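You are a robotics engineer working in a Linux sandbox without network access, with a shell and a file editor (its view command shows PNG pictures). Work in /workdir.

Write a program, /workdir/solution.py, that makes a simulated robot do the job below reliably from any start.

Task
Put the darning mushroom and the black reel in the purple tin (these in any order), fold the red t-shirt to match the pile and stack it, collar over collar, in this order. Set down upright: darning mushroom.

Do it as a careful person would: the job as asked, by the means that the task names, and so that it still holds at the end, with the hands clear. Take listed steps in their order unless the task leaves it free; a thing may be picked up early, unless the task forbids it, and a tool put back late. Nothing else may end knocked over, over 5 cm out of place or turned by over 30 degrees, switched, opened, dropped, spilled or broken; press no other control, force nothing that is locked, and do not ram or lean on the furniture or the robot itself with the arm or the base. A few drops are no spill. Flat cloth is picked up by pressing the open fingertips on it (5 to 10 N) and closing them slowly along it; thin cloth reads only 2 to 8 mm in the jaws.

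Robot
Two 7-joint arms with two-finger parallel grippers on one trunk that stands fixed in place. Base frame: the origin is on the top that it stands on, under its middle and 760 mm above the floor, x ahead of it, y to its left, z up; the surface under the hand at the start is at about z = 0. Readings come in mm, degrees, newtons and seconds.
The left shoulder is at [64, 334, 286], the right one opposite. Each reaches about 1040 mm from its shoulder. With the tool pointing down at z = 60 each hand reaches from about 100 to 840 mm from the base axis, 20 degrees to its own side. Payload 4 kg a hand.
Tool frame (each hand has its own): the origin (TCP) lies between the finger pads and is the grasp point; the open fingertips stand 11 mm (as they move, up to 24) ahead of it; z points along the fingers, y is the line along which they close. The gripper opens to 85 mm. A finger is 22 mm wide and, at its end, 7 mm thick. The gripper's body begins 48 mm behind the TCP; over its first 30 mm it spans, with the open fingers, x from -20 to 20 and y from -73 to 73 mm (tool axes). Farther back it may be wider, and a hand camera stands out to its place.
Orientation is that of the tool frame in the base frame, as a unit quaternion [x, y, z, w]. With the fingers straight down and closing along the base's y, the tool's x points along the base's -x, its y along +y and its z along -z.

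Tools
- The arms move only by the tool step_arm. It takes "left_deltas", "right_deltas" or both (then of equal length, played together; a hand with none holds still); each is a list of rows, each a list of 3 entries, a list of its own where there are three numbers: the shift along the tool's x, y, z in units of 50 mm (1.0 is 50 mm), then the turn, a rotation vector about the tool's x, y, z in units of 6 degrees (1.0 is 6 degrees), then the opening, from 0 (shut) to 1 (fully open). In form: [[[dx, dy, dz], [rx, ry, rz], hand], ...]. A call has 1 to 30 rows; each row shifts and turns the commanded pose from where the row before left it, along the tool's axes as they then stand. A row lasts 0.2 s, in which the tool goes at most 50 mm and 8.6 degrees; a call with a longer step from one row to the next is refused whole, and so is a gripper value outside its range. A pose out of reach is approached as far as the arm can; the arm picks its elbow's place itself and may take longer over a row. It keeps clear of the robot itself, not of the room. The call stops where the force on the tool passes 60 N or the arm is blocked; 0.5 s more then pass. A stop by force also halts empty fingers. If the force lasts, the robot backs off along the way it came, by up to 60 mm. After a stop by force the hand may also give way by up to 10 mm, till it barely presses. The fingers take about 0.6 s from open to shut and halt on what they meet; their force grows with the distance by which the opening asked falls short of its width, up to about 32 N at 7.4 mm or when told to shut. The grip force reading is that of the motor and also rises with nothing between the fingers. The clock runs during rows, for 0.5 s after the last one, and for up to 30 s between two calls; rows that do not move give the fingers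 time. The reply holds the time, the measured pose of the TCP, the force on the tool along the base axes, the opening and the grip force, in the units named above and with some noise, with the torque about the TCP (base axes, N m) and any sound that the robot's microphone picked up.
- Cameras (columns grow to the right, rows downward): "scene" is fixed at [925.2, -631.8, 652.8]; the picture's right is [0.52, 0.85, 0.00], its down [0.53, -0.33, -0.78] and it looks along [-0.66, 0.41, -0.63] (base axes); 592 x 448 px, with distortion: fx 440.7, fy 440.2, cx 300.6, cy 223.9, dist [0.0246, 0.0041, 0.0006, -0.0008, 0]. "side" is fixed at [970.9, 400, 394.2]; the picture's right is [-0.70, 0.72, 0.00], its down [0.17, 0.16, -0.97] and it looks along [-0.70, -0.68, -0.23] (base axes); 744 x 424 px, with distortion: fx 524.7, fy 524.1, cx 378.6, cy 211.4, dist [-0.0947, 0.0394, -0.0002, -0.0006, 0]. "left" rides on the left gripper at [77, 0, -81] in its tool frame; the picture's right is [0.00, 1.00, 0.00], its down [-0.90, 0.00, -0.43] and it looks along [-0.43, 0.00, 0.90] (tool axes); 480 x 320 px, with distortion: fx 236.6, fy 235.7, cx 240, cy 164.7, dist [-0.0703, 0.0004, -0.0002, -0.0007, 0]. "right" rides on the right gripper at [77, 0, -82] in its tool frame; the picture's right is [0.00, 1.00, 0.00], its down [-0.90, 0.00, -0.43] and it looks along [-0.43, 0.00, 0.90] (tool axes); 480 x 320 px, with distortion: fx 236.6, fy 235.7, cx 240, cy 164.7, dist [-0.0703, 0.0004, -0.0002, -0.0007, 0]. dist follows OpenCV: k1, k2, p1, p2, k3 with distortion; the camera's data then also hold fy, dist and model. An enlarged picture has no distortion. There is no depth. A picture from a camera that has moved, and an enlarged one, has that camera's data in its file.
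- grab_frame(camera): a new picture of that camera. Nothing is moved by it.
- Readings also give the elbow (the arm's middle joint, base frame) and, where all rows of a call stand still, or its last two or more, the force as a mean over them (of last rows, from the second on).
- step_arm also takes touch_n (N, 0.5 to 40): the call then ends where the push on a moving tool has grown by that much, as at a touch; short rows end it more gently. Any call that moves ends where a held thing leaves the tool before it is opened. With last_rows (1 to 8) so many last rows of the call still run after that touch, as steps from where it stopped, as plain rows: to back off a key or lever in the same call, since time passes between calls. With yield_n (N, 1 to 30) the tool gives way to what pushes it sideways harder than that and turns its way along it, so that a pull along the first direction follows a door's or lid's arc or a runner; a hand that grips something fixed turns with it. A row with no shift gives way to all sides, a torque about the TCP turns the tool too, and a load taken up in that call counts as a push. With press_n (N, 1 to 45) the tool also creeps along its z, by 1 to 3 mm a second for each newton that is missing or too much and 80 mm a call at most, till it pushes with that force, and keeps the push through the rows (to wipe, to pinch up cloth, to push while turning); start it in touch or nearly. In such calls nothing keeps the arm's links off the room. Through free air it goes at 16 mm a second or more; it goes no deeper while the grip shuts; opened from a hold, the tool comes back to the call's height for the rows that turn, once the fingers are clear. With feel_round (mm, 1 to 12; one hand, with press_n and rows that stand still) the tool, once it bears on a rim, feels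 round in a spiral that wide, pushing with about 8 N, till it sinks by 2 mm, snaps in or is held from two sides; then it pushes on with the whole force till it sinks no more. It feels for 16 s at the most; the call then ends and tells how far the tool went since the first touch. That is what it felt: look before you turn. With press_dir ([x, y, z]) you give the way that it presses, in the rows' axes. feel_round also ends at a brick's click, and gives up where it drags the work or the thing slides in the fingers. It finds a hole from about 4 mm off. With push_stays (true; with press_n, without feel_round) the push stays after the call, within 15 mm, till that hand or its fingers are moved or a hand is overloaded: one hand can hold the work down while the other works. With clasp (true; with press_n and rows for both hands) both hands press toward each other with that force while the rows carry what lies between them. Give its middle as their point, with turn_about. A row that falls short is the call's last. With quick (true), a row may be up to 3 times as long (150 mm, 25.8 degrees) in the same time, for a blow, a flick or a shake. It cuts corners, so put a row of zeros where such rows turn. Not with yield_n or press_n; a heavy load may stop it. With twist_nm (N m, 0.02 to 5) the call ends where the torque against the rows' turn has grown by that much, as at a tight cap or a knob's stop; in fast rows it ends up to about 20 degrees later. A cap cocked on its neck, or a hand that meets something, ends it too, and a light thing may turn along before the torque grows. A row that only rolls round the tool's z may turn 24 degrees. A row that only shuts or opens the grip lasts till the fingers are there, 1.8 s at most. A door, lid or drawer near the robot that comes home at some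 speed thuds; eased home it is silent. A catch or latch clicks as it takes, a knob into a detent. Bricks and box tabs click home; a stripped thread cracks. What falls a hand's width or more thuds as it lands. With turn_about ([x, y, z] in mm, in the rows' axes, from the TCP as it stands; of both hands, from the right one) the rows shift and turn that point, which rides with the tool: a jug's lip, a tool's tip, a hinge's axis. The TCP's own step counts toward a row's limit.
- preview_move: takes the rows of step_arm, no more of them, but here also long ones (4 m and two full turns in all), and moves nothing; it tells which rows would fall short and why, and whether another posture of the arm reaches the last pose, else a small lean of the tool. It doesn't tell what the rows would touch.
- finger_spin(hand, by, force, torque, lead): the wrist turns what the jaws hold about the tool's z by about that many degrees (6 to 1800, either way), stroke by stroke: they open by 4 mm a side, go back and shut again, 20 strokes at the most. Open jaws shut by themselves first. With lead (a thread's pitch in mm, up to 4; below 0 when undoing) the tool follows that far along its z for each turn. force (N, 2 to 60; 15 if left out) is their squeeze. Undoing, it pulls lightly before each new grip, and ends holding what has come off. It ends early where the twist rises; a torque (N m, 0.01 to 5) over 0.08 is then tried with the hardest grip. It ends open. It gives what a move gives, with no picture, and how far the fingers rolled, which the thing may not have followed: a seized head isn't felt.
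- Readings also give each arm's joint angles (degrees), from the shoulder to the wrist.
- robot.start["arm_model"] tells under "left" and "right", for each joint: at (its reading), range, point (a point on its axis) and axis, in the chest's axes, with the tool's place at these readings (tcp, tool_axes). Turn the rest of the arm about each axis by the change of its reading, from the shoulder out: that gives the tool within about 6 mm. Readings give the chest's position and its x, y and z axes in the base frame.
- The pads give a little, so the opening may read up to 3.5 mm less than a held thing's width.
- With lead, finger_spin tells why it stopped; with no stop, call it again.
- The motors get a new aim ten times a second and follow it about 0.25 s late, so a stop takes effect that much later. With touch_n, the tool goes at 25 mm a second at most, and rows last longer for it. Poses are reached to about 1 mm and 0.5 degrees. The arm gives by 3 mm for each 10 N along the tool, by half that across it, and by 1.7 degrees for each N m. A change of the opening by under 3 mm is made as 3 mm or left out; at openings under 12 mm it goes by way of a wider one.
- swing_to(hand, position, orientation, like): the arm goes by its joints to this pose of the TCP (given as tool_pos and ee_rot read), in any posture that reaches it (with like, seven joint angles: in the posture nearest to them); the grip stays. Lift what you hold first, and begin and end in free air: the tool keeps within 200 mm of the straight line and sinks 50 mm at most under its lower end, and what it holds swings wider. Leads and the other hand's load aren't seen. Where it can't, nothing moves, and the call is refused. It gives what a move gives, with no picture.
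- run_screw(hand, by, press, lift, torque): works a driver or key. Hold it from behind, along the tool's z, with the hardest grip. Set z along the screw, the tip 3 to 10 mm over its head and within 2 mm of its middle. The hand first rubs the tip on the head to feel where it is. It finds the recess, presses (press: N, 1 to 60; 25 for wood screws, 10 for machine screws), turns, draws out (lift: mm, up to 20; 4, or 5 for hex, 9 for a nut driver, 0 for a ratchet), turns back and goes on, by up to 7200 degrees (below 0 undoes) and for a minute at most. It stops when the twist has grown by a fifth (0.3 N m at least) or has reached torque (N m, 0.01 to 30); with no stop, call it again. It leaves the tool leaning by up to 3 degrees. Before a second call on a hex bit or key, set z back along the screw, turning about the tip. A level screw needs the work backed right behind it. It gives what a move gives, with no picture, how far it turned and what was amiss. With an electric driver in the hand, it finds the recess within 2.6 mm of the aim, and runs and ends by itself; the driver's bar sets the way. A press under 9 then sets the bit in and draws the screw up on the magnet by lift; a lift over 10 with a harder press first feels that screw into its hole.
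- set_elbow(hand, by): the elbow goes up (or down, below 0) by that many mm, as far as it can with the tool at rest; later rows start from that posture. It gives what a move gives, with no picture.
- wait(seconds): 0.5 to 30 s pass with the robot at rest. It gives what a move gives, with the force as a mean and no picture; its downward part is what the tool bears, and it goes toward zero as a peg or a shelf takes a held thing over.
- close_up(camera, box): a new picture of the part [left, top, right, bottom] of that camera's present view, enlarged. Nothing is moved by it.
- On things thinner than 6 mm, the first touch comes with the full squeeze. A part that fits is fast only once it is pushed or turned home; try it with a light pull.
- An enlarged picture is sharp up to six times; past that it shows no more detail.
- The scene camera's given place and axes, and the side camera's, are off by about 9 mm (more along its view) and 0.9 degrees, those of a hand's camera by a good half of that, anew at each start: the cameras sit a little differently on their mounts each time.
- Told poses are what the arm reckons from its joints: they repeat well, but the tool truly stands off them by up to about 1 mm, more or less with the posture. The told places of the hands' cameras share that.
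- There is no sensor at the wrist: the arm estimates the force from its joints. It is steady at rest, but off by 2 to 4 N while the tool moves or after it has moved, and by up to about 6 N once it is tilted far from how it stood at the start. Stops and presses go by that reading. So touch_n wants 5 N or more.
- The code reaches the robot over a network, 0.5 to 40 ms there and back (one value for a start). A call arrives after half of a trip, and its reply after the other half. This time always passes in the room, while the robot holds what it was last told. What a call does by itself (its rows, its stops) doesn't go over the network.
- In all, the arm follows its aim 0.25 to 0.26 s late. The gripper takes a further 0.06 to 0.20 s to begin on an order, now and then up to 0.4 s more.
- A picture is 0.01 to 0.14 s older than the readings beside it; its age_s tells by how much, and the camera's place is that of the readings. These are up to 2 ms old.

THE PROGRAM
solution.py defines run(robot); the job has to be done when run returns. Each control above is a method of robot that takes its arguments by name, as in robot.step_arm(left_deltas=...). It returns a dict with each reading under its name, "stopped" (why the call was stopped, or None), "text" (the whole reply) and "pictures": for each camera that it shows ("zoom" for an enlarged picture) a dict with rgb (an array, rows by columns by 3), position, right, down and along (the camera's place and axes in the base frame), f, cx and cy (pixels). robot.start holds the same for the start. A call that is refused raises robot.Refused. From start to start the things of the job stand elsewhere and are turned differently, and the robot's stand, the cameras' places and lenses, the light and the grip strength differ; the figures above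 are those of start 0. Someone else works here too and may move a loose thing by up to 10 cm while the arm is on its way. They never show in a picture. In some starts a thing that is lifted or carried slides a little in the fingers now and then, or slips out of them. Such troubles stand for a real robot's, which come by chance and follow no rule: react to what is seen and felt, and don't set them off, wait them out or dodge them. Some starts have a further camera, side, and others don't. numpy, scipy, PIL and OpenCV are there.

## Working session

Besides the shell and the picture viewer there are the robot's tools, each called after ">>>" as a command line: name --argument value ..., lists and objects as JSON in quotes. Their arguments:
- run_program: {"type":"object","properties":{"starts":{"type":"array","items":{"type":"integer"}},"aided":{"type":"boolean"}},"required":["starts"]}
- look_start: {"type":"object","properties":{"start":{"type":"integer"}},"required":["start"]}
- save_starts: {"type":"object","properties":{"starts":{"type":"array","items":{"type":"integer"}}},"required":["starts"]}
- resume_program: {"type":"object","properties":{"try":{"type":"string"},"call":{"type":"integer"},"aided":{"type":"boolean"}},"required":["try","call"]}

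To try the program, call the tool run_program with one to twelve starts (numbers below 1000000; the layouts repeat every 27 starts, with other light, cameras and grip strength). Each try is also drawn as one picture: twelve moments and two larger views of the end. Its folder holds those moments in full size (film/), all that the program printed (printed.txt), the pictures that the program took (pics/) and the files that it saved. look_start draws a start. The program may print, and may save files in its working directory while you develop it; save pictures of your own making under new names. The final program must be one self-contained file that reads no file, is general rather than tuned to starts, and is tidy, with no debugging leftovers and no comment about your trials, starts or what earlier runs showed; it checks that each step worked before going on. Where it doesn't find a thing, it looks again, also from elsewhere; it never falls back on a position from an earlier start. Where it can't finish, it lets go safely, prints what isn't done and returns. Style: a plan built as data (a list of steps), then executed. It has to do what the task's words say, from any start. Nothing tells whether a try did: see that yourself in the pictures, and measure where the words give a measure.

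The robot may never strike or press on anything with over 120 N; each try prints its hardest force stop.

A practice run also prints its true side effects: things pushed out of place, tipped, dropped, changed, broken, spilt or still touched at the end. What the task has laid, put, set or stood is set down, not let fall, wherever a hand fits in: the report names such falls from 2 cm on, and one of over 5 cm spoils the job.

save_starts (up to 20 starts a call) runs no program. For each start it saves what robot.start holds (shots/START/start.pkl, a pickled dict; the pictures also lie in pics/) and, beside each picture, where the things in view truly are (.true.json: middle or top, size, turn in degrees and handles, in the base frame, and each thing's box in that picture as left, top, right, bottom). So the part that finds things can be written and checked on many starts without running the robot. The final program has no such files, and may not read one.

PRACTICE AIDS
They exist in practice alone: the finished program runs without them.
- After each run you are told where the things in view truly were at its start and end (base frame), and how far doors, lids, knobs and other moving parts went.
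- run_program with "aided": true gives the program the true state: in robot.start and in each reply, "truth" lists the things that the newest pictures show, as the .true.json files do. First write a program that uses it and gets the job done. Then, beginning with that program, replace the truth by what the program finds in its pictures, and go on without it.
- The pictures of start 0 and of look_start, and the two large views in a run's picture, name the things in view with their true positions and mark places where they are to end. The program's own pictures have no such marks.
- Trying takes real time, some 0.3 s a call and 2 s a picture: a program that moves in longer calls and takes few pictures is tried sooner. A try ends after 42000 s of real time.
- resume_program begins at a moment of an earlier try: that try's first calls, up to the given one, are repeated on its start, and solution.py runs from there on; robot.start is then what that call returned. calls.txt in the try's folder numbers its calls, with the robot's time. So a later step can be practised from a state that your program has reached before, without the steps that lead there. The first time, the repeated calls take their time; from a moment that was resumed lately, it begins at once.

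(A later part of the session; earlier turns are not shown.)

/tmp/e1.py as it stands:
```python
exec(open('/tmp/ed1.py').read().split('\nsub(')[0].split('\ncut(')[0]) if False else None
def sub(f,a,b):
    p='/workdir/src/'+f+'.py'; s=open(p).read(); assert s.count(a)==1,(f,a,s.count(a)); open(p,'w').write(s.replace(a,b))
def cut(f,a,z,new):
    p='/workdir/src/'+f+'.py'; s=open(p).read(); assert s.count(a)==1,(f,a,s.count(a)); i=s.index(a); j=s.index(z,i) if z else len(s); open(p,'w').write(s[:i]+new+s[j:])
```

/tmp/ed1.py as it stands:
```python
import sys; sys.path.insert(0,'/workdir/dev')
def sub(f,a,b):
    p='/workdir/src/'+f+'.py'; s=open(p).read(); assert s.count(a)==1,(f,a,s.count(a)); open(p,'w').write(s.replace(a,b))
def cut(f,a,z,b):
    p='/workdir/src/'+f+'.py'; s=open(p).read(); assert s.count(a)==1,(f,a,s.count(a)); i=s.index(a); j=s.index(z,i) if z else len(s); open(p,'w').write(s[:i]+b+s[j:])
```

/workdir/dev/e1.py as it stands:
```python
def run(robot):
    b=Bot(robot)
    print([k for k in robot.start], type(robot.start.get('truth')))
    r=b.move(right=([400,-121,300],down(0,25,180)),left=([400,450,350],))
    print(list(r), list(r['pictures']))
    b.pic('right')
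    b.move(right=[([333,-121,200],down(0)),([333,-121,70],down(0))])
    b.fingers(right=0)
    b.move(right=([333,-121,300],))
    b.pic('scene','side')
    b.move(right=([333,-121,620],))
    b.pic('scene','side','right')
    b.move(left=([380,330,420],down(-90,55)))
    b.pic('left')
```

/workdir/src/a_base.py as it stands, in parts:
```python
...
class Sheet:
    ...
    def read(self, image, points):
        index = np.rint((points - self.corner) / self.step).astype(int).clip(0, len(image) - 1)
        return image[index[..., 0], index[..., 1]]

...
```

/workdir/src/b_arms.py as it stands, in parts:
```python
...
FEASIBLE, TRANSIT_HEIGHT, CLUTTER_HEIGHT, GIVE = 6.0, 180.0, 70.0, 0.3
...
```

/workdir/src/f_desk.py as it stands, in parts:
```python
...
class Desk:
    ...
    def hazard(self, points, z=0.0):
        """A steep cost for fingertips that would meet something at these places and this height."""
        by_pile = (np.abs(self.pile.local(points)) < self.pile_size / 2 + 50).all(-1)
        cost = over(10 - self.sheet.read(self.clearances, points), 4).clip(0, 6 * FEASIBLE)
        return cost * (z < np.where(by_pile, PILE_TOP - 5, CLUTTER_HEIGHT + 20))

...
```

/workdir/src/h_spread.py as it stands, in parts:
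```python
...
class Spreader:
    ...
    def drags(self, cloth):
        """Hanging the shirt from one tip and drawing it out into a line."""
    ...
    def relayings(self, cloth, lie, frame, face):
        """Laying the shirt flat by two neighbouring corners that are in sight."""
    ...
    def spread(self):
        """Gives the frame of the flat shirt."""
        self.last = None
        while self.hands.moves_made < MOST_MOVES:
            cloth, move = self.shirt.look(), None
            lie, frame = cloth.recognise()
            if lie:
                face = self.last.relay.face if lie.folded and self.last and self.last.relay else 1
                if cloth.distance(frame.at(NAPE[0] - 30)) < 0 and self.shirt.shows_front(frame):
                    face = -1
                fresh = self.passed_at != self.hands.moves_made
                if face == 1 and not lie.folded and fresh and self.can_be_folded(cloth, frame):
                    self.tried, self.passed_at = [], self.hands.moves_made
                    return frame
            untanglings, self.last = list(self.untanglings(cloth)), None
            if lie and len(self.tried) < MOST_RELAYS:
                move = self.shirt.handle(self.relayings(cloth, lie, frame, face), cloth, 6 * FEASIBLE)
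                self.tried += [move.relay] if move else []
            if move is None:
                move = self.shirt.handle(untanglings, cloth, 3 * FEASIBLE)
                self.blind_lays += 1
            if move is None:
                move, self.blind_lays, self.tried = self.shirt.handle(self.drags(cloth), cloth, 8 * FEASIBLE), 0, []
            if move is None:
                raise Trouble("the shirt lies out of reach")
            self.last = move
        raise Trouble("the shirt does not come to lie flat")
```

```bash
cd /workdir && cat > /tmp/ed32.py <<'E'
exec(open('/tmp/e1.py').read())
sub('f_desk','.clip(0, 6 * FEASIBLE)','.clip(0, 7 * FEASIBLE)')
sub('h_spread','self.relayings(cloth, lie, frame, face), cloth, 6 * FEASIBLE)','self.relayings(cloth, lie, frame, face), cloth, 7 * FEASIBLE)')
sub('h_spread','self.drags(cloth), cloth, 8 * FEASIBLE)','self.drags(cloth), cloth, 10 * FEASIBLE)')
E
python3 /tmp/ed32.py; awk 'length>120' src/*.py; grep -l "stow" runs/*/log.txt | wc -l; grep -E "^## .*(mushroom|reel|tin)" runs/*/log.txt | cut -c1-200; grep -c "left the tool" runs/*/log.txt | grep -v ":0"; grep -h "left the tool" -B1 runs/*/log.txt | grep "^  \. " | cut -c1-60
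```

```text
72
runs/010_start1/log.txt:## put the darning mushroom in the tin: the darning mushroom is not seen standing in the tin
runs/010_start1/log.txt:## put the darning mushroom in the tin: the darning mushroom is not where it was seen
runs/010_start1/log.txt:## put the black reel in the tin: a hand did not reach its pose
runs/010_start11/log.txt:## put the darning mushroom in the tin: the tin is out of sight
runs/010_start11/log.txt:## put the black reel in the tin: stopped in row 1 (left hand): the held thing left the tool; the commanded pose is now the measured one
runs/010_start11/log.txt:## put the black reel in the tin: stopped in row 1 (left hand): the held thing left the tool; the commanded pose is now the measured one
runs/010_start13/log.txt:## put the black reel in the tin: stopped in row 5 (left hand): the force on the tool passed its limit at 60 N (the readings are from after the stop); the commanded pose is no
runs/010_start13/log.txt:## put the black reel in the tin: stopped in row 5 (left hand): the force on the tool passed its limit at 60 N (the readings are from after the stop); the commanded pose is no
runs/010_start13/log.txt:## put the black reel in the tin: the black reel is not where it was seen
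runs/010_start13/log.txt:## put the black reel in the tin: stopped in row 1 (left hand): the held thing left the tool; the commanded pose is now the measured one
runs/010_start13/log.txt:## not done: put the black reel in the tin
runs/010_start19/log.txt:## put the darning mushroom in the tin: the tin is out of sight
runs/010_start19/log.txt:## put the black reel in the tin: stopped in row 3 (left hand): the held thing left the tool; the commanded pose is now the measured one
runs/010_start19/log.txt:## put the black reel in the tin: stopped in row 2 (left hand): the held thing left the tool; the commanded pose is now the measured one
runs/010_start25/log.txt:## put the darning mushroom in the tin: the darning mushroom is not in the fingers
runs/010_start25/log.txt:## put the black reel in the tin: the black reel is not in the fingers
runs/010_start25/log.txt:## put the black reel in the tin: stopped in row 1 (left hand): the held thing left the tool; the commanded pose is now the measured one
runs/010_start3/log.txt:## put the black reel in the tin: stopped in row 1 (left hand): the held thing left the tool; the commanded pose is now the measured one
runs/010_start3/log.txt:## put the black reel in the tin: stopped in row 3 (left hand): the held thing left the tool; the commanded pose is now the measured one
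runs/010_start3/log.txt:## put the black reel in the tin: stopped in row 4 (left hand): the held thing left the tool; the commanded pose is now the measured one
runs/010_start3/log.txt:## put the black reel in the tin: stopped in row 1 (left hand): the held thing left the tool; the commanded pose is now the measured one
runs/010_start3/log.txt:## not done: put the black reel in the tin
runs/010_start4/log.txt:## put the darning mushroom in the tin: the darning mushroom is not seen standing in the tin
runs/010_start4/log.txt:## put the black reel in the tin: the black reel is not where it was seen
runs/010_start4/log.txt:## put the black reel in the tin: the black reel is not where it was seen
runs/010_start4/log.txt:## put the black reel in the tin: the black reel is not where it was seen
runs/010_start4/log.txt:## put the black reel in the tin: the black reel is not in the fingers
runs/010_start4/log.txt:## not done: put the black reel in the tin
runs/010_start5/log.txt:## put the black reel in the tin: the black reel is not where it was seen
runs/010_start5/log.txt:## put the black reel in the tin: the black reel is not where it was seen
runs/010_start5/log.txt:## put the black reel in the tin: the black reel is not where it was seen
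runs/010_start5/log.txt:## put the black reel in the tin: the black reel is not where it was seen
runs/010_start5/log.txt:## not done: put the black reel in the tin
runs/010_start8/log.txt:## put the black reel in the tin: the black reel is not where it was seen
runs/010_start8/log.txt:## put the black reel in the tin: the black reel is not in the fingers
runs/010_start8/log.txt:## put the black reel in the tin: the black reel is not where it was seen
runs/010_start8/log.txt:## put the black reel in the tin: the black reel is not in the fingers
runs/010_start8/log.txt:## not done: put the black reel in the tin
runs/010_start9/log.txt:## put the darning mushroom in the tin: the tin is out of sight
runs/010_start9/log.txt:## put the black reel in the tin: the black reel is not where it was seen
runs/010_start9/log.txt:## put the black reel in the tin: stopped in row 1 (left hand): the held thing left the tool; the commanded pose is now the measured one
runs/010_start9/log.txt:## put the black reel in the tin: the black reel is not where it was seen
runs/010_start9/log.txt:## put the black reel in the tin: the black reel is not seen standing in the tin
runs/010_start9/log.txt:## not done: put the black reel in the tin
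runs/011_start11/log.txt:## put the black reel in the tin: the black reel is not to be seen standing
runs/011_start11/log.txt:## put the black reel in the tin: the black reel is not to be seen standing
runs/011_start11/log.txt:## put the black reel in the tin: the black reel is not to be seen standing
runs/011_start11/log.txt:## put the black reel in the tin: the black reel is not to be seen standing
runs/011_start11/log.txt:## not done: put the black reel in the tin
runs/011_start2/log.txt:## put the darning mushroom in the tin: the darning mushroom is not where it was seen
runs/011_start3/log.txt:## put the darning mushroom in the tin: the darning mushroom is not where it was seen
runs/011_start6/log.txt:## put the darning mushroom in the tin: a hand did not reach its pose
runs/011_start6/log.txt:## put the darning mushroom in the tin: a hand did not reach its pose
runs/011_start6/log.txt:## put the darning mushroom in the tin: a hand did not reach its pose
runs/011_start6/log.txt:## put the darning mushroom in the tin: a hand did not reach its pose
runs/011_start6/log.txt:## put the black reel in the tin: a hand did not reach its pose
runs/011_start6/log.txt:## not done: put the darning mushroom in the tin; spread the shirt face down; fold in its left side; fold in its right side; fold up its hem; stack it on the pile
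runs/015_start8/log.txt:## stand the darning mushroom in the tin: stopped in row 5 (left hand): the held thing left the tool; the commanded pose is now the measured one
runs/016_start13/log.txt:## stand the black reel in the tin: the black reel is not where it was seen
runs/027_start1100/log.txt:## stand the black reel in the tin: the black reel is not in the fingers
runs/007_start10/log.txt:2
runs/010_start11/log.txt:6
runs/010_start13/log.txt:4
runs/010_start19/log.txt:6
runs/010_start25/log.txt:5
runs/010_start3/log.txt:13
runs/010_start9/log.txt:3
runs/015_start8/log.txt:3
runs/029_start2174/log.txt:3
  . stow t=64.1 n1 [9s] l [206 479 19 30 -10 -6] e7 F[2 0 3]
  . stow t=82.8 n4 [6s] l [211 465 19 13 -18 -4] e8 F[1 1 -1
  . stow t=89.3 n10 [5s] l [289 -171 68 -70 0 0] e131 F[0 0 
  . stow t=115.6 n4 [8s] l [362 -90 18 -39 0 0] e8 F[0 0 3] 
  . recover t=85.0 n2 [4s] l [199 -124 110 -58 0 0] e1 F[0 -
  . recover t=142.6 n4 [5s] l [383 -115 18 -54 0 0] e6 F[-1 
  . stow t=159.8 n4 [10s] l [307 -39 18 -56 0 0] e4 F[1 0 4]
  . stow t=61.2 n4 [13s] l [319 -38 18 -55 0 0] e5 F[0 2 4] 
  . stow t=84.2 n12 [4s] l [375 -266 68 -37 0 0] e173 F[1 0 
  . stow t=116.1 n4 [12s] l [351 -73 18 -54 0 0] e2 F[0 0 3]
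  . recover t=116.7 n4 [4s] l [352 -73 20 -54 0 0] e1 F[0 -1
  . stow t=130.9 n1 [10s] l [349 -77 18 -55 0 0] e9 F[0 -1 4
  . stow t=79.9 n4 [10s] l [351 -63 18 -54 0 0] e7 F[0 1 2] 
  . stow t=17.4 n11 [4s] l [224 -137 85 167 0 0] F[1 0 0] g0
  . carry t=170.7 n20 [201s] l [629 -153 343 60 18 -25] F[0 
```

```bash
cd /workdir && sed -n 1,60p runs/015_start8/log.txt | cut -c1-200 | grep -v PREVIEW | head -50; echo ------; grep -n -B12 -A14 "not in the fingers" runs/027_start1100/log.txt | cut -c1-190 | head -60; for r in $(ls runs | cut -c1-3 | uniq); do echo -n "$r:$(grep -l ' stow ' runs/${r}_*/log.txt 2>/dev/null| wc -l) "; done
```

```text
  . cal t=1.0 n2 [2s] l [454 -70 350 -180 0 0] F[0 0 0] g85.3 j[46 37 0 41 0 102 135] | r [382 -515 328 -180 0 0] F[0 0 0] g85.3 j[-7 8 27 90 -4 83 -146] 
  . cal t=1.8 n1 [1s] l [454 -70 350 -180 0 0] F[0 0 0] g85.3 j[46 37 0 41 0 102 135] | r [382 -515 328 -180 0 0] F[-1 0 0] g85.3 j[-7 8 27 90 -4 83 -146] 
  . cal t=3.2 n2 [2s] l [454 -70 350 -180 0 0] F[0 0 0] g40.3 j[46 37 0 41 0 102 135] | r [382 -515 328 -180 0 0] F[0 0 1] g40.0 j[-7 8 27 90 -4 83 -146] 
  . cal t=3.9 n1 [1s] l [454 -70 350 -180 0 0] F[0 0 0] g40.3 j[46 37 0 41 0 102 135] | r [382 -515 328 -180 0 0] F[-1 0 0] g40.0 j[-7 8 27 90 -4 83 -146] 
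CAL {'left': [5, -1, -4], 'right': [-4, 2, 8]}
  . things t=7.6 swing [6s] l [382 -106 360 -153 -15 -12] F[1 1 -1] g40.3 j[39 35 -8 48 -15 99 106] like[42 35 0 48 0 101 111]
TIN p005_things_left.pkl [311, -193] -45 true [311.0, -191.0, 27.0] 135.0
FIND p006_things_zleft.pkl darning mushroom True [197, -123] 0.96 true [199.0, -119.0, 41.0] 0
FIND p007_things_zleft.pkl black reel True [221, -51] 0.82 true [221.0, -47.0, 29.0] 0
  . approach t=11.3 swing [10s] l [197 -123 180 167 0 0] F[2 -1 1] g40.3 j[70 28 -4 90 2 62 118] like[73 28 0 90 0 62 120]
  . approach t=12.4 n3 [5s] l [196 -123 81 167 0 0] F[2 0 0] g49.1 j[71 36 -4 97 3 47 118] 
FIND p008_approach_left.pkl darning mushroom True [199, -119] 0.86 true [199.0, -119.0, 41.0] 0
  . stow t=13.8 n4 [4s] l [198 -119 35 167 0 0] F[2 -1 0] g49.1 j[71 40 -3 100 2 40 118] 
  . stow t=14.9 n1 [3s] l [198 -119 36 167 0 0] F[1 0 1] g27.3 j[71 40 -3 100 2 40 118] 
  . stow t=15.9 n1 [3s] l [198 -119 36 167 0 0] F[1 0 1] g21.3 j[71 40 -3 100 2 40 118] 
  . stow t=17.4 n11 [4s] l [224 -137 85 167 0 0] F[1 0 0] g0.0 j[68 38 -4 92 3 50 120] 
  ! stopped in row 5 (left hand): the held thing left the tool; the commanded pose is now the measured one
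  trouble in stow stopped in row 5 (left hand): the held thing left the tool; the commanded pose is now the measured one
## stand the darning mushroom in the tin: stopped in row 5 (left hand): the held thing left the tool; the commanded pose is now the measured one
  . recover t=18.6 n1 [2s] l [224 -137 85 167 0 0] F[0 0 0] g42.4 j[68 38 -4 92 3 50 120] 
  . recover t=19.3 n1 [1s] l [223 -137 111 167 0 0] F[0 -1 -2] g42.4 j[68 35 -4 91 3 54 120] 
  . things t=20.5 n2 [2s] l [224 -137 181 167 0 0] F[1 0 0] g42.4 j[67 30 -6 85 3 65 120] 
  . things t=22.5 swing [4s] l [305 -89 363 -158 -12 -12] F[0 1 1] g42.4 j[40 23 -12 66 -12 90 106] like[48 22 0 67 0 90 110]
TIN p011_things_left.pkl [309, -193] -45 true [311.0, -191.0, 27.0] 135.0
FIND p012_things_zleft.pkl darning mushroom True [201, -119] 1.0 true [201.0, -116.0, 41.0] 0
FIND p013_things_zleft.pkl black reel True [220, -50] 0.81 true [221.0, -47.0, 29.0] 0
  . approach t=25.7 swing [5s] l [200 -119 179 167 0 0] F[1 -1 0] g42.4 j[70 27 -3 91 2 62 118] like[73 27 0 91 0 62 120]
  . approach t=26.8 n3 [3s] l [201 -119 82 167 0 0] F[0 0 1] g49.7 j[71 35 -3 98 2 47 118] 
FIND p014_approach_left.pkl darning mushroom True [201, -116] 0.85 true [201.0, -116.0, 41.0] 0
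  . stow t=28.2 n4 [3s] l [202 -116 35 167 0 0] F[2 1 0] g49.7 j[70 40 -3 101 3 40 118] 
  . stow t=29.1 n1 [3s] l [201 -116 35 167 0 0] F[1 1 -1] g27.6 j[70 40 -3 101 3 40 118] 
  . stow t=30.3 n1 [3s] l [201 -116 35 167 0 0] F[1 1 0] g21.3 j[70 40 -3 101 3 40 118] 
  . stow t=33.2 n11 [7s] l [331 -214 85 167 0 0] F[0 0 -2] g21.3 j[62 50 -4 65 3 64 127] 
TIN p015_stow_left.pkl [311, -193] -45 true [311.0, -191.0, 27.0] 135.0
  . stow t=34.2 n1 [4s] l [333 -214 85 167 0 0] F[0 -1 -3] g21.3 j[62 51 -4 65 3 64 127] 
  . stow t=38.2 n20 [13s] l [333 -215 39 167 0 0] F[0 1 0] g21.3 j[62 54 -3 67 2 59 128] 
  ! stopped in row 17 (left hand): the force on the tool changed by as much as was asked; the commanded pose now lies on the row's line, as far along as the tool got
  . stow t=39.5 n3 [4s] l [333 -215 39 167 0 0] F[0 0 0] g34.8 j[62 54 -3 67 2 59 128] 
  . stow t=41.0 n4 [4s] l [333 -214 129 167 0 0] F[0 0 1] g34.8 j[61 48 -4 62 3 70 128] 
FIND p016_stow_left.pkl darning mushroom True [333, -216] 0.8 true [333.0, -215.0, 45.0] 0
  . things t=42.1 n2 [3s] l [333 -214 180 167 0 0] F[2 0 -1] g34.8 j[61 46 -5 56 3 78 127] 
  . things t=43.9 swing [4s] l [342 -73 362 -170 -16 -8] F[0 0 0] g34.8 j[39 29 -8 56 -14 100 122] like[43 29 0 57 0 100 127]
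  . things t=45.1 n1 [3s] l [342 -73 362 -171 -16 -8] F[0 0 0] g39.5 j[39 29 -8 56 -14 100 122] 
TIN p017_things_left.pkl [311, -191] -42 true [311.0, -191.0, 27.0] 135.0
FIND p018_things_zleft.pkl black reel True [221, -50] 0.84 true [221.0, -47.0, 29.0] 0
FIND p019_things_zleft.pkl darning mushroom True [335, -216] 0.83 true [333.0, -215.0, 45.0] 0
  . approach t=49.1 swing [7s] l [221 -50 180 173 0 0] F[0 -2 -1] g39.5 j[65 20 -3 102 2 58 119] like[67 20 0 102 0 58 120]
  . approach t=50.2 n3 [5s] l [221 -50 65 173 0 0] F[2 0 -1] g53.6 j[65 32 -3 110 2 39 118] 
FIND p020_approach_left.pkl black reel True [221, -47] 0.85 true [221.0, -47.0, 29.0] 0
  . stow t=51.7 n4 [5s] l [221 -47 18 173 0 0] F[2 -1 1] g53.6 j[65 37 -3 113 4 31 117] 
------
24-  . things t=28.9 n2 [3s] l [331 -216 180 166 0 0] F[1 0 -1] g35.3 j[62 46 -3 56 2 78 129] 
25-  . things t=30.8 swing [4s] l [335 -63 364 -156 -15 -12] F[1 0 0] g35.3 j[36 25 -11 64 -14 94 109] like[42 25 0 64 0 95 114]
26-  . things t=31.8 n1 [3s] l [335 -64 363 -156 -15 -12] F[1 1 1] g40.0 j[36 25 -11 64 -14 94 109] 
27-TIN p011_things_left.pkl [308, -193] -42 true [311.0, -191.0, 27.0] 135.0
28-FIND p012_things_zleft.pkl black reel True [218, -50] 0.81 true [221.0, -47.0, 29.0] 0
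29-FIND p013_things_zleft.pkl darning mushroom True [330, -217] 0.82 true [332.0, -215.0, 45.0] 0
30-  . approach t=35.4 swing [9s] l [218 -50 180 173 0 0] F[-1 1 -2] g40.0 j[65 20 -3 102 1 58 119] like[67 20 0 102 0 58 120]
31-  . approach t=36.5 n3 [5s] l [218 -50 65 173 0 0] F[1 2 0] g53.5 j[65 31 -4 111 4 38 117] 
32-FIND p014_approach_left.pkl black reel True [222, -54] 0.86 true [225.0, -63.0, 29.0] 0
33-  . stow t=37.8 n4 [6s] l [222 -54 18 173 0 0] F[0 1 -1] g53.5 j[65 37 -2 112 3 31 117] 
34-  . stow t=39.0 n1 [4s] l [222 -54 18 173 0 0] F[0 1 -1] g31.1 j[65 37 -2 112 3 31 117] 
35-  . stow t=40.1 n1 [5s] l [222 -54 18 173 0 0] F[0 1 -1] g0.0 j[65 37 -2 112 3 31 117] 
36:  trouble in stow the black reel is not in the fingers
37:## stand the black reel in the tin: the black reel is not in the fingers
38-  . recover t=41.2 n1 [4s] l [222 -54 18 173 0 0] F[0 1 0] g42.3 j[65 37 -2 112 3 31 117] 
39-  . recover t=42.1 n2 [3s] l [222 -53 111 173 0 0] F[-1 0 -2] g42.3 j[65 27 -3 107 2 46 118] 
40-  . things t=43.2 n2 [4s] l [222 -54 180 173 0 0] F[0 1 -1] g42.3 j[64 21 -5 101 2 58 118] 
41-  . things t=45.8 swing [9s] l [337 -64 364 -156 -16 -12] F[0 1 -1] g42.3 j[35 25 -11 63 -15 94 109] like[42 25 0 63 0 96 114]
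42-TIN p017_things_left.pkl [306, -193] -45 true [311.0, -191.0, 27.0] 135.0
43-FIND p018_things_zleft.pkl black reel True [232, -106] 0.79 true [235.0, -104.0, 29.0] 0
44-FIND p019_things_zleft.pkl darning mushroom True [331, -217] 0.82 true [332.0, -215.0, 45.0] 0
45-  . approach t=53.9 swing [17s] l [233 -106 180 -54 0 0] F[0 0 0] g42.3 j[68 27 0 91 0 62 -15] like[68 27 0 91 0 62 -15]
46-  . approach t=55.0 n3 [5s] l [233 -106 66 -54 0 0] F[1 2 0] g53.5 j[68 36 -1 99 1 44 -16] 
47-FIND p020_approach_left.pkl black reel True [237, -106] 0.88 true [235.0, -104.0, 29.0] 0
48-  . stow t=56.4 n4 [5s] l [238 -107 18 -54 0 0] F[0 1 0] g53.5 j[67 42 -1 101 1 38 -15] 
49-  . stow t=57.3 n1 [3s] l [238 -107 18 -54 0 0] F[-1 1 -1] g30.8 j[67 42 -1 101 1 37 -15] 
50-  . stow t=58.2 n1 [5s] l [238 -107 18 -54 0 0] F[-1 1 0] g24.9 j[67 42 -1 101 1 37 -15] 
51-  . stow t=60.1 n7 [12s] l [285 -170 67 -54 0 0] F[0 1 -2] g24.9 j[65 44 -1 82 1 54 -13] 
003:0 004:0 005:0 006:0 007:0 008:0 009:0 010:12 011:12 012:0 013:0 014:0 015:12 016:12 017:0 018:0 019:0 020:0 021:0 022:0 023:0 024:0 025:0 026:0 027:12 028:0 029:12 
```

```bash
cd /workdir && cat /tmp/s2.py; for s in 2166 2169 2170 2173 2182; do echo "== $s"; sed -n '/STEP stack/,$p' runs/029_start$s/log.txt | grep -E "^(LOOK|CHOSE|FOLDED|   ->|CORR|TIPS|  \. carry|  \. letgo)" | cut -c1-230 | head -14; done
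```

```text
import sys; sys.path.insert(0,'/workdir/dev')
from S import *
import re
ims=[]
for run,s in [('029',x) for x in (2166,2169,2170,2173,2182)]:
    log=open(f'/workdir/runs/{run}_start{s}/log.txt').read(); part=log[log.index('STEP stack'):]
    for l in part.split('\n'):
        if l.startswith(('CHOSE','CORR','TIPS','FOLDED','   ->')) or 'carry t' in l: print(s,re.sub(r' j\[.*?\]','',l)[:190])
    ys=[view(f).T.get('folded yellow t-shirt') for f in sorted(glob.glob(f'/workdir/runs/{run}_start{s}/p*_pile_*.pkl'))]; y=[t for t in ys if t][-1]
    pile=S.Frame(np.array(y['centre'][:2]),S.toward(y['yaw']-90)); print('true pile',y['centre'],y['yaw']-90)
    for l in part.split('\n'):
        if l.startswith('LOOK'):
            f=f'/workdir/runs/{run}_start{s}/'+l.split()[1]; v=view(f); t=v.T['red t-shirt']; print(s,l.split()[1],'true corners in pile',np.rint(pile.local(np.array(t['corners'])[:,:2])).astype(int).tolist(),'neck',np.rint(pile.local(np.array(t['neck'][:2]))),t['top_z'])
            c=np.array(t['centre'][:2]); fr=pile if t['top_z']>70 and np.linalg.norm(c-pile.origin)<80 else S.Frame(c,pile.axis); z=t['centre'][2]
            px=300; g=np.stack(np.meshgrid(np.linspace(-170,170,px),np.linspace(-170,170,px),indexing='ij'),-1); P=fr.at(g[...,:1],g[...,1:])
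            m=v.project(np.dstack([P,np.full((px,px),z)])).astype('f4'); im=cv2.remap(v.rgb,m,None,cv2.INTER_LINEAR); im*=130/np.median(im[120:180,120:180,0]); im=im.clip(0,255).astype('u1')
            if fr is pile: cv2.rectangle(im,(int((170-94.5)/340*px),int((170-114.5)/340*px)),(int((170+94.5)/340*px),int((170+114.5)/340*px)),(255,255,255),1)
            ims.append(label(im,f'{s} {l.split()[1]}'))
show(ims,6,.8)
== 2166
LOOK p115_look_right.pkl t=487.3 wall=9038 spread 0.27 truth [[225, -264, 13], [219, -212, 9], [303, -228, 19], [265, -240, 5], [198, -225, 5]] 0.28 38.0
FOLDED 228 [[91, -99], [309, 98]] pile [[-244, -588], [-10, -364]] area 403 ridges 0.19
   -> [103, -253] 14 [[91, -99], [309, 98]] fill 0.94
CHOSE cost 7.1 span 0 left [234, -162] in 14 -> [342, 345, 75] right [272, -288] in 26 -> [351, 203, 77] stroke -178 cpu 0.5
CORR p116_pinch_left.pkl [-1, 2]
CORR p117_pinch_right.pkl [12, -4]
TIPS shut left z[7.0, 3.0] cmd[4.5, 0.9] pitch 15.0 lean 12 F6 g8.4 | right z[3.0, -0.4] cmd[1.9, -1.4] pitch 14.2 lean 42 F7 g8.1
  . carry t=519.2 n29 [363s] l [338 345 75 -94 -7 13] F[1 0 1] g7.5 j[16 24 8 127 13 40 75] | r [355 203 74 -70 -13 34] F[2 1 -1] g7.5 j[29 48 -24 93 -32 31 -87] 
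  . letgo t=522.4 n12 [116s] l [275 342 141 -94 -7 13] F[-1 -2 0] g30.3 j[19 8 6 132 13 51 73] | r [292 200 143 -70 -12 34] F[2 1 0] g30.0 j[34 37 -23 100 -34 31 -92] 
LOOK p125_look_left.pkl t=532.0 wall=10249 spread 0.26 truth [[331, 244, 63], [324, 289, 64], [400, 272, 66], [374, 269, 56], [295, 284, 52]] 0.27 101.0
FOLDED 228 [[-120, -83], [104, 121]] pile [[-120, -83], [104, 121]] area 399 ridges 0.32
   -> [405, 292] 5 [[-118, -100], [102, 102]] fill 0.9
CHOSE cost 4.0 span 0 left [345, 362] in 5 -> [346, 345, 76] right [354, 230] in 5 -> [348, 223, 73] stroke -178 cpu 0.5
CORR p126_pinch_left.pkl [0, -2]
== 2169
LOOK p206_look_right.pkl t=868.5 wall=13681 spread 0.27 truth [[455, -476, 8], [387, -447, 9], [434, -429, 5], [517, -473, 10], [398, -486, 6]] 0.27 40.0
FOLDED 226 [[-13, -103], [208, 98]] pile [[-402, -461], [-159, -233]] area 408 ridges 0.45
   -> [397, -481] 33 [[-12, -101], [207, 101]] fill 0.93
CHOSE cost 6.0 span 0 left [411, -404] in 33 -> [361, 14, 73] right [482, -515] in 33 -> [447, -72, 75] stroke -135 cpu 0.4
CORR p207_pinch_left.pkl [2, -5]
CORR p208_pinch_right.pkl [-1, 4]
TIPS shut left z[8.9, 5.1] cmd[4.1, 0.6] pitch 14.3 lean -25 F9 g8.7 | right z[7.8, 4.0] cmd[4.5, 0.9] pitch 14.5 lean 18 F12 g8.7
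  . carry t=893.4 n17 [287s] l [521 89 247 -48 14 -16] F[3 -4 0] g8.0 j[13 18 -10 97 -9 47 31] | r [603 7 242 -48 -2 24] F[-2 2 0] g8.4 j[14 43 -12 57 -16 74 -67] 
  . carry t=897.2 n16 [130s] l [364 12 73 -46 8 -9] F[5 -3 2] g8.0 j[47 27 2 119 -4 21 4] | r [450 -72 74 -46 -16 18] F[-1 4 0] g8.4 j[9 43 -14 92 -15 56 -57] 
  . letgo t=901.5 n12 [109s] l [317 -32 138 -46 8 -9] F[0 1 2] g30.0 j[61 20 7 113 -2 35 -8] | r [407 -120 139 -46 -16 17] F[1 0 0] g30.4 j[4 32 -14 100 -16 61 -54] 
LOOK p216_look_left.pkl t=909.5 wall=14923 spread 0.27 truth [[414, -46, 57], [347, -26, 60], [390, -6, 55], [481, -33, 61], [363, -67, 52]] 0.29 87.0
FOLDED 226 [[-117, -110], [98, 93]] pile [[-117, -110], [98, 93]] area 409 ridges 0.2
   -> [442, 10] 45 [[-117, -103], [98, 101]] fill 0.93
== 2170
LOOK p188_look_right.pkl t=740.7 wall=12797 spread 0.27 truth [[220, -211, 5], [207, -168, 7], [268, -213, 20], [261, -137, 14], [181, -195, 2]] 0.28 36.0
FOLDED 225 [[87, -101], [309, 96]] pile [[-280, -545], [-51, -340]] area 404 ridges 0.59
   -> [93, -210] 10 [[85, -98], [309, 98]] fill 0.92
CHOSE cost 9.6 span 0 left [235, -112] in 10 -> [344, 353, 73] right [253, -242] in 22 -> [352, 220, 77] stroke -174 cpu 0.6
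CORR p189_pinch_left.pkl [0, 9]
CORR p190_pinch_right.pkl [-2, 1]
TIPS shut left z[5.7, 1.7] cmd[2.4, -1.3] pitch 14.9 lean -1 F8 g8.4 | right z[6.5, 3.2] cmd[4.2, 0.9] pitch 14.4 lean 42 F9 g7.7
  . carry t=769.6 n17 [186s] l [484 221 244 -80 0 0] F[0 -1 1] g8.0 j[22 20 10 90 -3 71 69] | r [498 90 247 -68 -7 38] F[-1 -1 1] g6.6 j[9 37 -26 80 -26 56 -84] 
  . carry t=773.5 n17 [185s] l [348 352 72 -80 -8 -1] F[1 0 1] g8.0 j[3 24 12 125 -8 40 94] | r [350 220 78 -68 -13 33] F[0 -1 -1] g6.6 j[30 50 -26 90 -26 31 -92] 
  . letgo t=776.7 n12 [121s] l [285 346 139 -80 -8 -1] F[3 0 0] g30.1 j[6 8 12 130 -2 50 88] | r [287 213 143 -68 -13 33] F[-1 -1 -1] g30.1 j[33 38 -27 98 -28 31 -98] 
LOOK p198_look_left.pkl t=786.6 wall=13726 spread 0.27 truth [[345, 236, 60], [324, 294, 60], [375, 245, 70], [397, 318, 65], [303, 272, 53]] 0.28 88.0
FOLDED 225 [[-116, -103], [108, 96]] pile [[-116, -103], [108, 96]] area 401 ridges 0.59
   -> [405, 275] 10 [[-113, -101], [104, 101]] fill 0.91
== 2173
LOOK p150_look_right.pkl t=606.8 wall=10953 spread 0.27 truth [[507, -515, 9], [469, -453, 7], [446, -394, 15], [574, -459, 9], [462, -519, 2]] 0.28 36.0
FOLDED 229 [[35, -98], [260, 98]] pile [[-392, -446], [-161, -245]] area 410 ridges 0.44
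   -> [424, -535] 45 [[35, -98], [260, 98]] fill 0.93
CHOSE cost 8.7 span 0 left [460, -418] in 45 -> [369, -4, 77] right [547, -519] in 45 -> [459, -93, 73] stroke -130 cpu 0.7
CORR p151_pinch_left.pkl [-2, -3]
CORR p152_pinch_right.pkl [-4, 2]
TIPS shut left z[10.3, 6.6] cmd[7.4, 4.0] pitch 14.6 lean -36 F4 g8.8 | right z[7.8, 4.0] cmd[4.6, 0.9] pitch 14.5 lean 6 F12 g8.5
  . carry t=631.6 n20 [325s] l [535 194 247 -36 28 -21] F[3 0 -1] g8.2 j[-7 10 -12 116 -35 29 59] | r [631 113 252 -37 6 21] F[-1 3 1] g8.2 j[29 48 -5 43 -11 72 -67] 
  . carry t=636.5 n19 [313s] l [370 -5 75 -37 24 -8] F[2 -1 -1] g7.5 j[85 31 35 126 -8 8 -12] | r [461 -93 73 -37 -10 7] F[-1 3 0] g8.2 j[19 39 -7 94 -8 53 -56] 
  . letgo t=639.7 n11 [132s] l [328 -53 142 -37 24 -8] F[0 0 -2] g29.9 j[104 26 48 118 -6 25 -21] | r [420 -143 139 -37 -9 7] F[2 1 0] g29.9 j[15 28 -7 101 -8 58 -53] 
LOOK p160_look_left.pkl t=649.1 wall=12348 spread 0.27 truth [[430, -96, 62], [387, -27, 56], [359, 30, 63], [497, -34, 59], [393, -90, 55]] 0.29 85.0
FOLDED 229 [[-115, -112], [104, 91]] pile [[-115, -112], [104, 91]] area 400 ridges 0.46
   -> [448, -5] 48 [[-113, -101], [104, 100]] fill 0.92
== 2182
LOOK p176_look_right.pkl t=706.9 wall=12079 spread 0.24 truth [[223, -254, 14], [221, -223, 6], [265, -241, 31], [283, -203, 5], [220, -236, 34]] 0.25 43.0
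FOLDED 227 [[79, -96], [292, 97]] pile [[-269, -593], [-6, -355]] area 364 ridges 0.52
   -> [131, -306] 30 [[79, -97], [292, 96]] fill 0.89
CHOSE cost 9.0 span 0 left [213, -173] in 30 -> [346, 354, 74] right [289, -282] in 42 -> [362, 222, 76] stroke -178 cpu 0.5
CORR p177_pinch_left.pkl [-2, 8]
CORR p178_pinch_right.pkl [-5, 2]
TIPS shut left z[7.1, 3.4] cmd[3.8, 0.2] pitch 14.4 lean -0 F5 g8.0 | right z[6.2, 2.5] cmd[3.9, 0.4] pitch 14.4 lean 30 F13 g8.8
  . carry t=737.8 n17 [200s] l [492 210 244 -81 0 -4] F[1 0 0] g7.1 j[17 20 6 89 -6 71 72] | r [519 82 234 -70 -2 31] F[0 2 2] g7.7 j[16 36 -19 77 -21 56 -90] 
  . carry t=742.3 n16 [180s] l [349 355 71 -90 -8 0] F[2 -1 1] g6.8 j[1 24 7 124 -3 40 98] | r [359 224 76 -69 -11 28] F[1 0 1] g7.7 j[36 48 -20 86 -21 35 -101] 
  . letgo t=745.5 n11 [106s] l [286 352 138 -90 -8 0] F[1 -1 -1] g29.9 j[2 9 8 130 -1 50 96] | r [295 221 142 -69 -11 28] F[0 0 1] g30.4 j[41 38 -20 92 -22 36 -108] 
LOOK p186_look_left.pkl t=755.6 wall=13062 spread 0.24 truth [[328, 271, 64], [340, 294, 56], [374, 262, 81], [425, 296, 55], [309, 284, 52]] 0.25 90.0
FOLDED 227 [[-122, -104], [101, 88]] pile [[-122, -104], [101, 88]] area 367 ridges 0.6
   -> [410, 269] 2 [[-122, -95], [101, 97]] fill 0.86
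```

```bash
cd /workdir && python3 /tmp/s2.py | grep -E "true corners"
```

```text
2166 p115_look_right.pkl true corners in pile [[-226, -416], [-175, -599], [9, -548], [-37, -368]] neck [-215. -501.] 38.0
2166 p125_look_left.pkl true corners in pile [[-112, 92], [-90, -78], [104, -75], [74, 117]] neck [-109.    6.] 101.0
2166 p135_look_left.pkl true corners in pile [[-107, 70], [-84, -86], [111, -84], [76, 108]] neck [-80.   3.] 104.0
2169 p206_look_right.pkl true corners in pile [[-375, -433], [-196, -467], [-153, -277], [-345, -254]] neck [-366. -340.] 40.0
2169 p216_look_left.pkl true corners in pile [[-103, 85], [-95, -104], [91, -102], [90, 92]] neck [-106.   -9.] 87.0
2170 p188_look_right.pkl true corners in pile [[-245, -370], [-207, -559], [-32, -533], [-52, -345]] neck [-254. -460.] 36.0
2170 p198_look_left.pkl true corners in pile [[-111, 81], [-91, -89], [111, -96], [82, 97]] neck [-99.  -3.] 88.0
2173 p150_look_right.pkl true corners in pile [[-348, -257], [-368, -433], [-165, -454], [-153, -266]] neck [-369. -362.] 36.0
2173 p160_look_left.pkl true corners in pile [[-104, 74], [-98, -107], [98, -108], [103, 82]] neck [-97. -24.] 85.0
2182 p176_look_right.pkl true corners in pile [[-250, -463], [-171, -604], [10, -527], [-77, -363]] neck [-193. -513.] 43.0
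2182 p186_look_left.pkl true corners in pile [[-104, 81], [-86, -80], [98, -101], [98, 83]] neck [-95.   6.] 90.0
```

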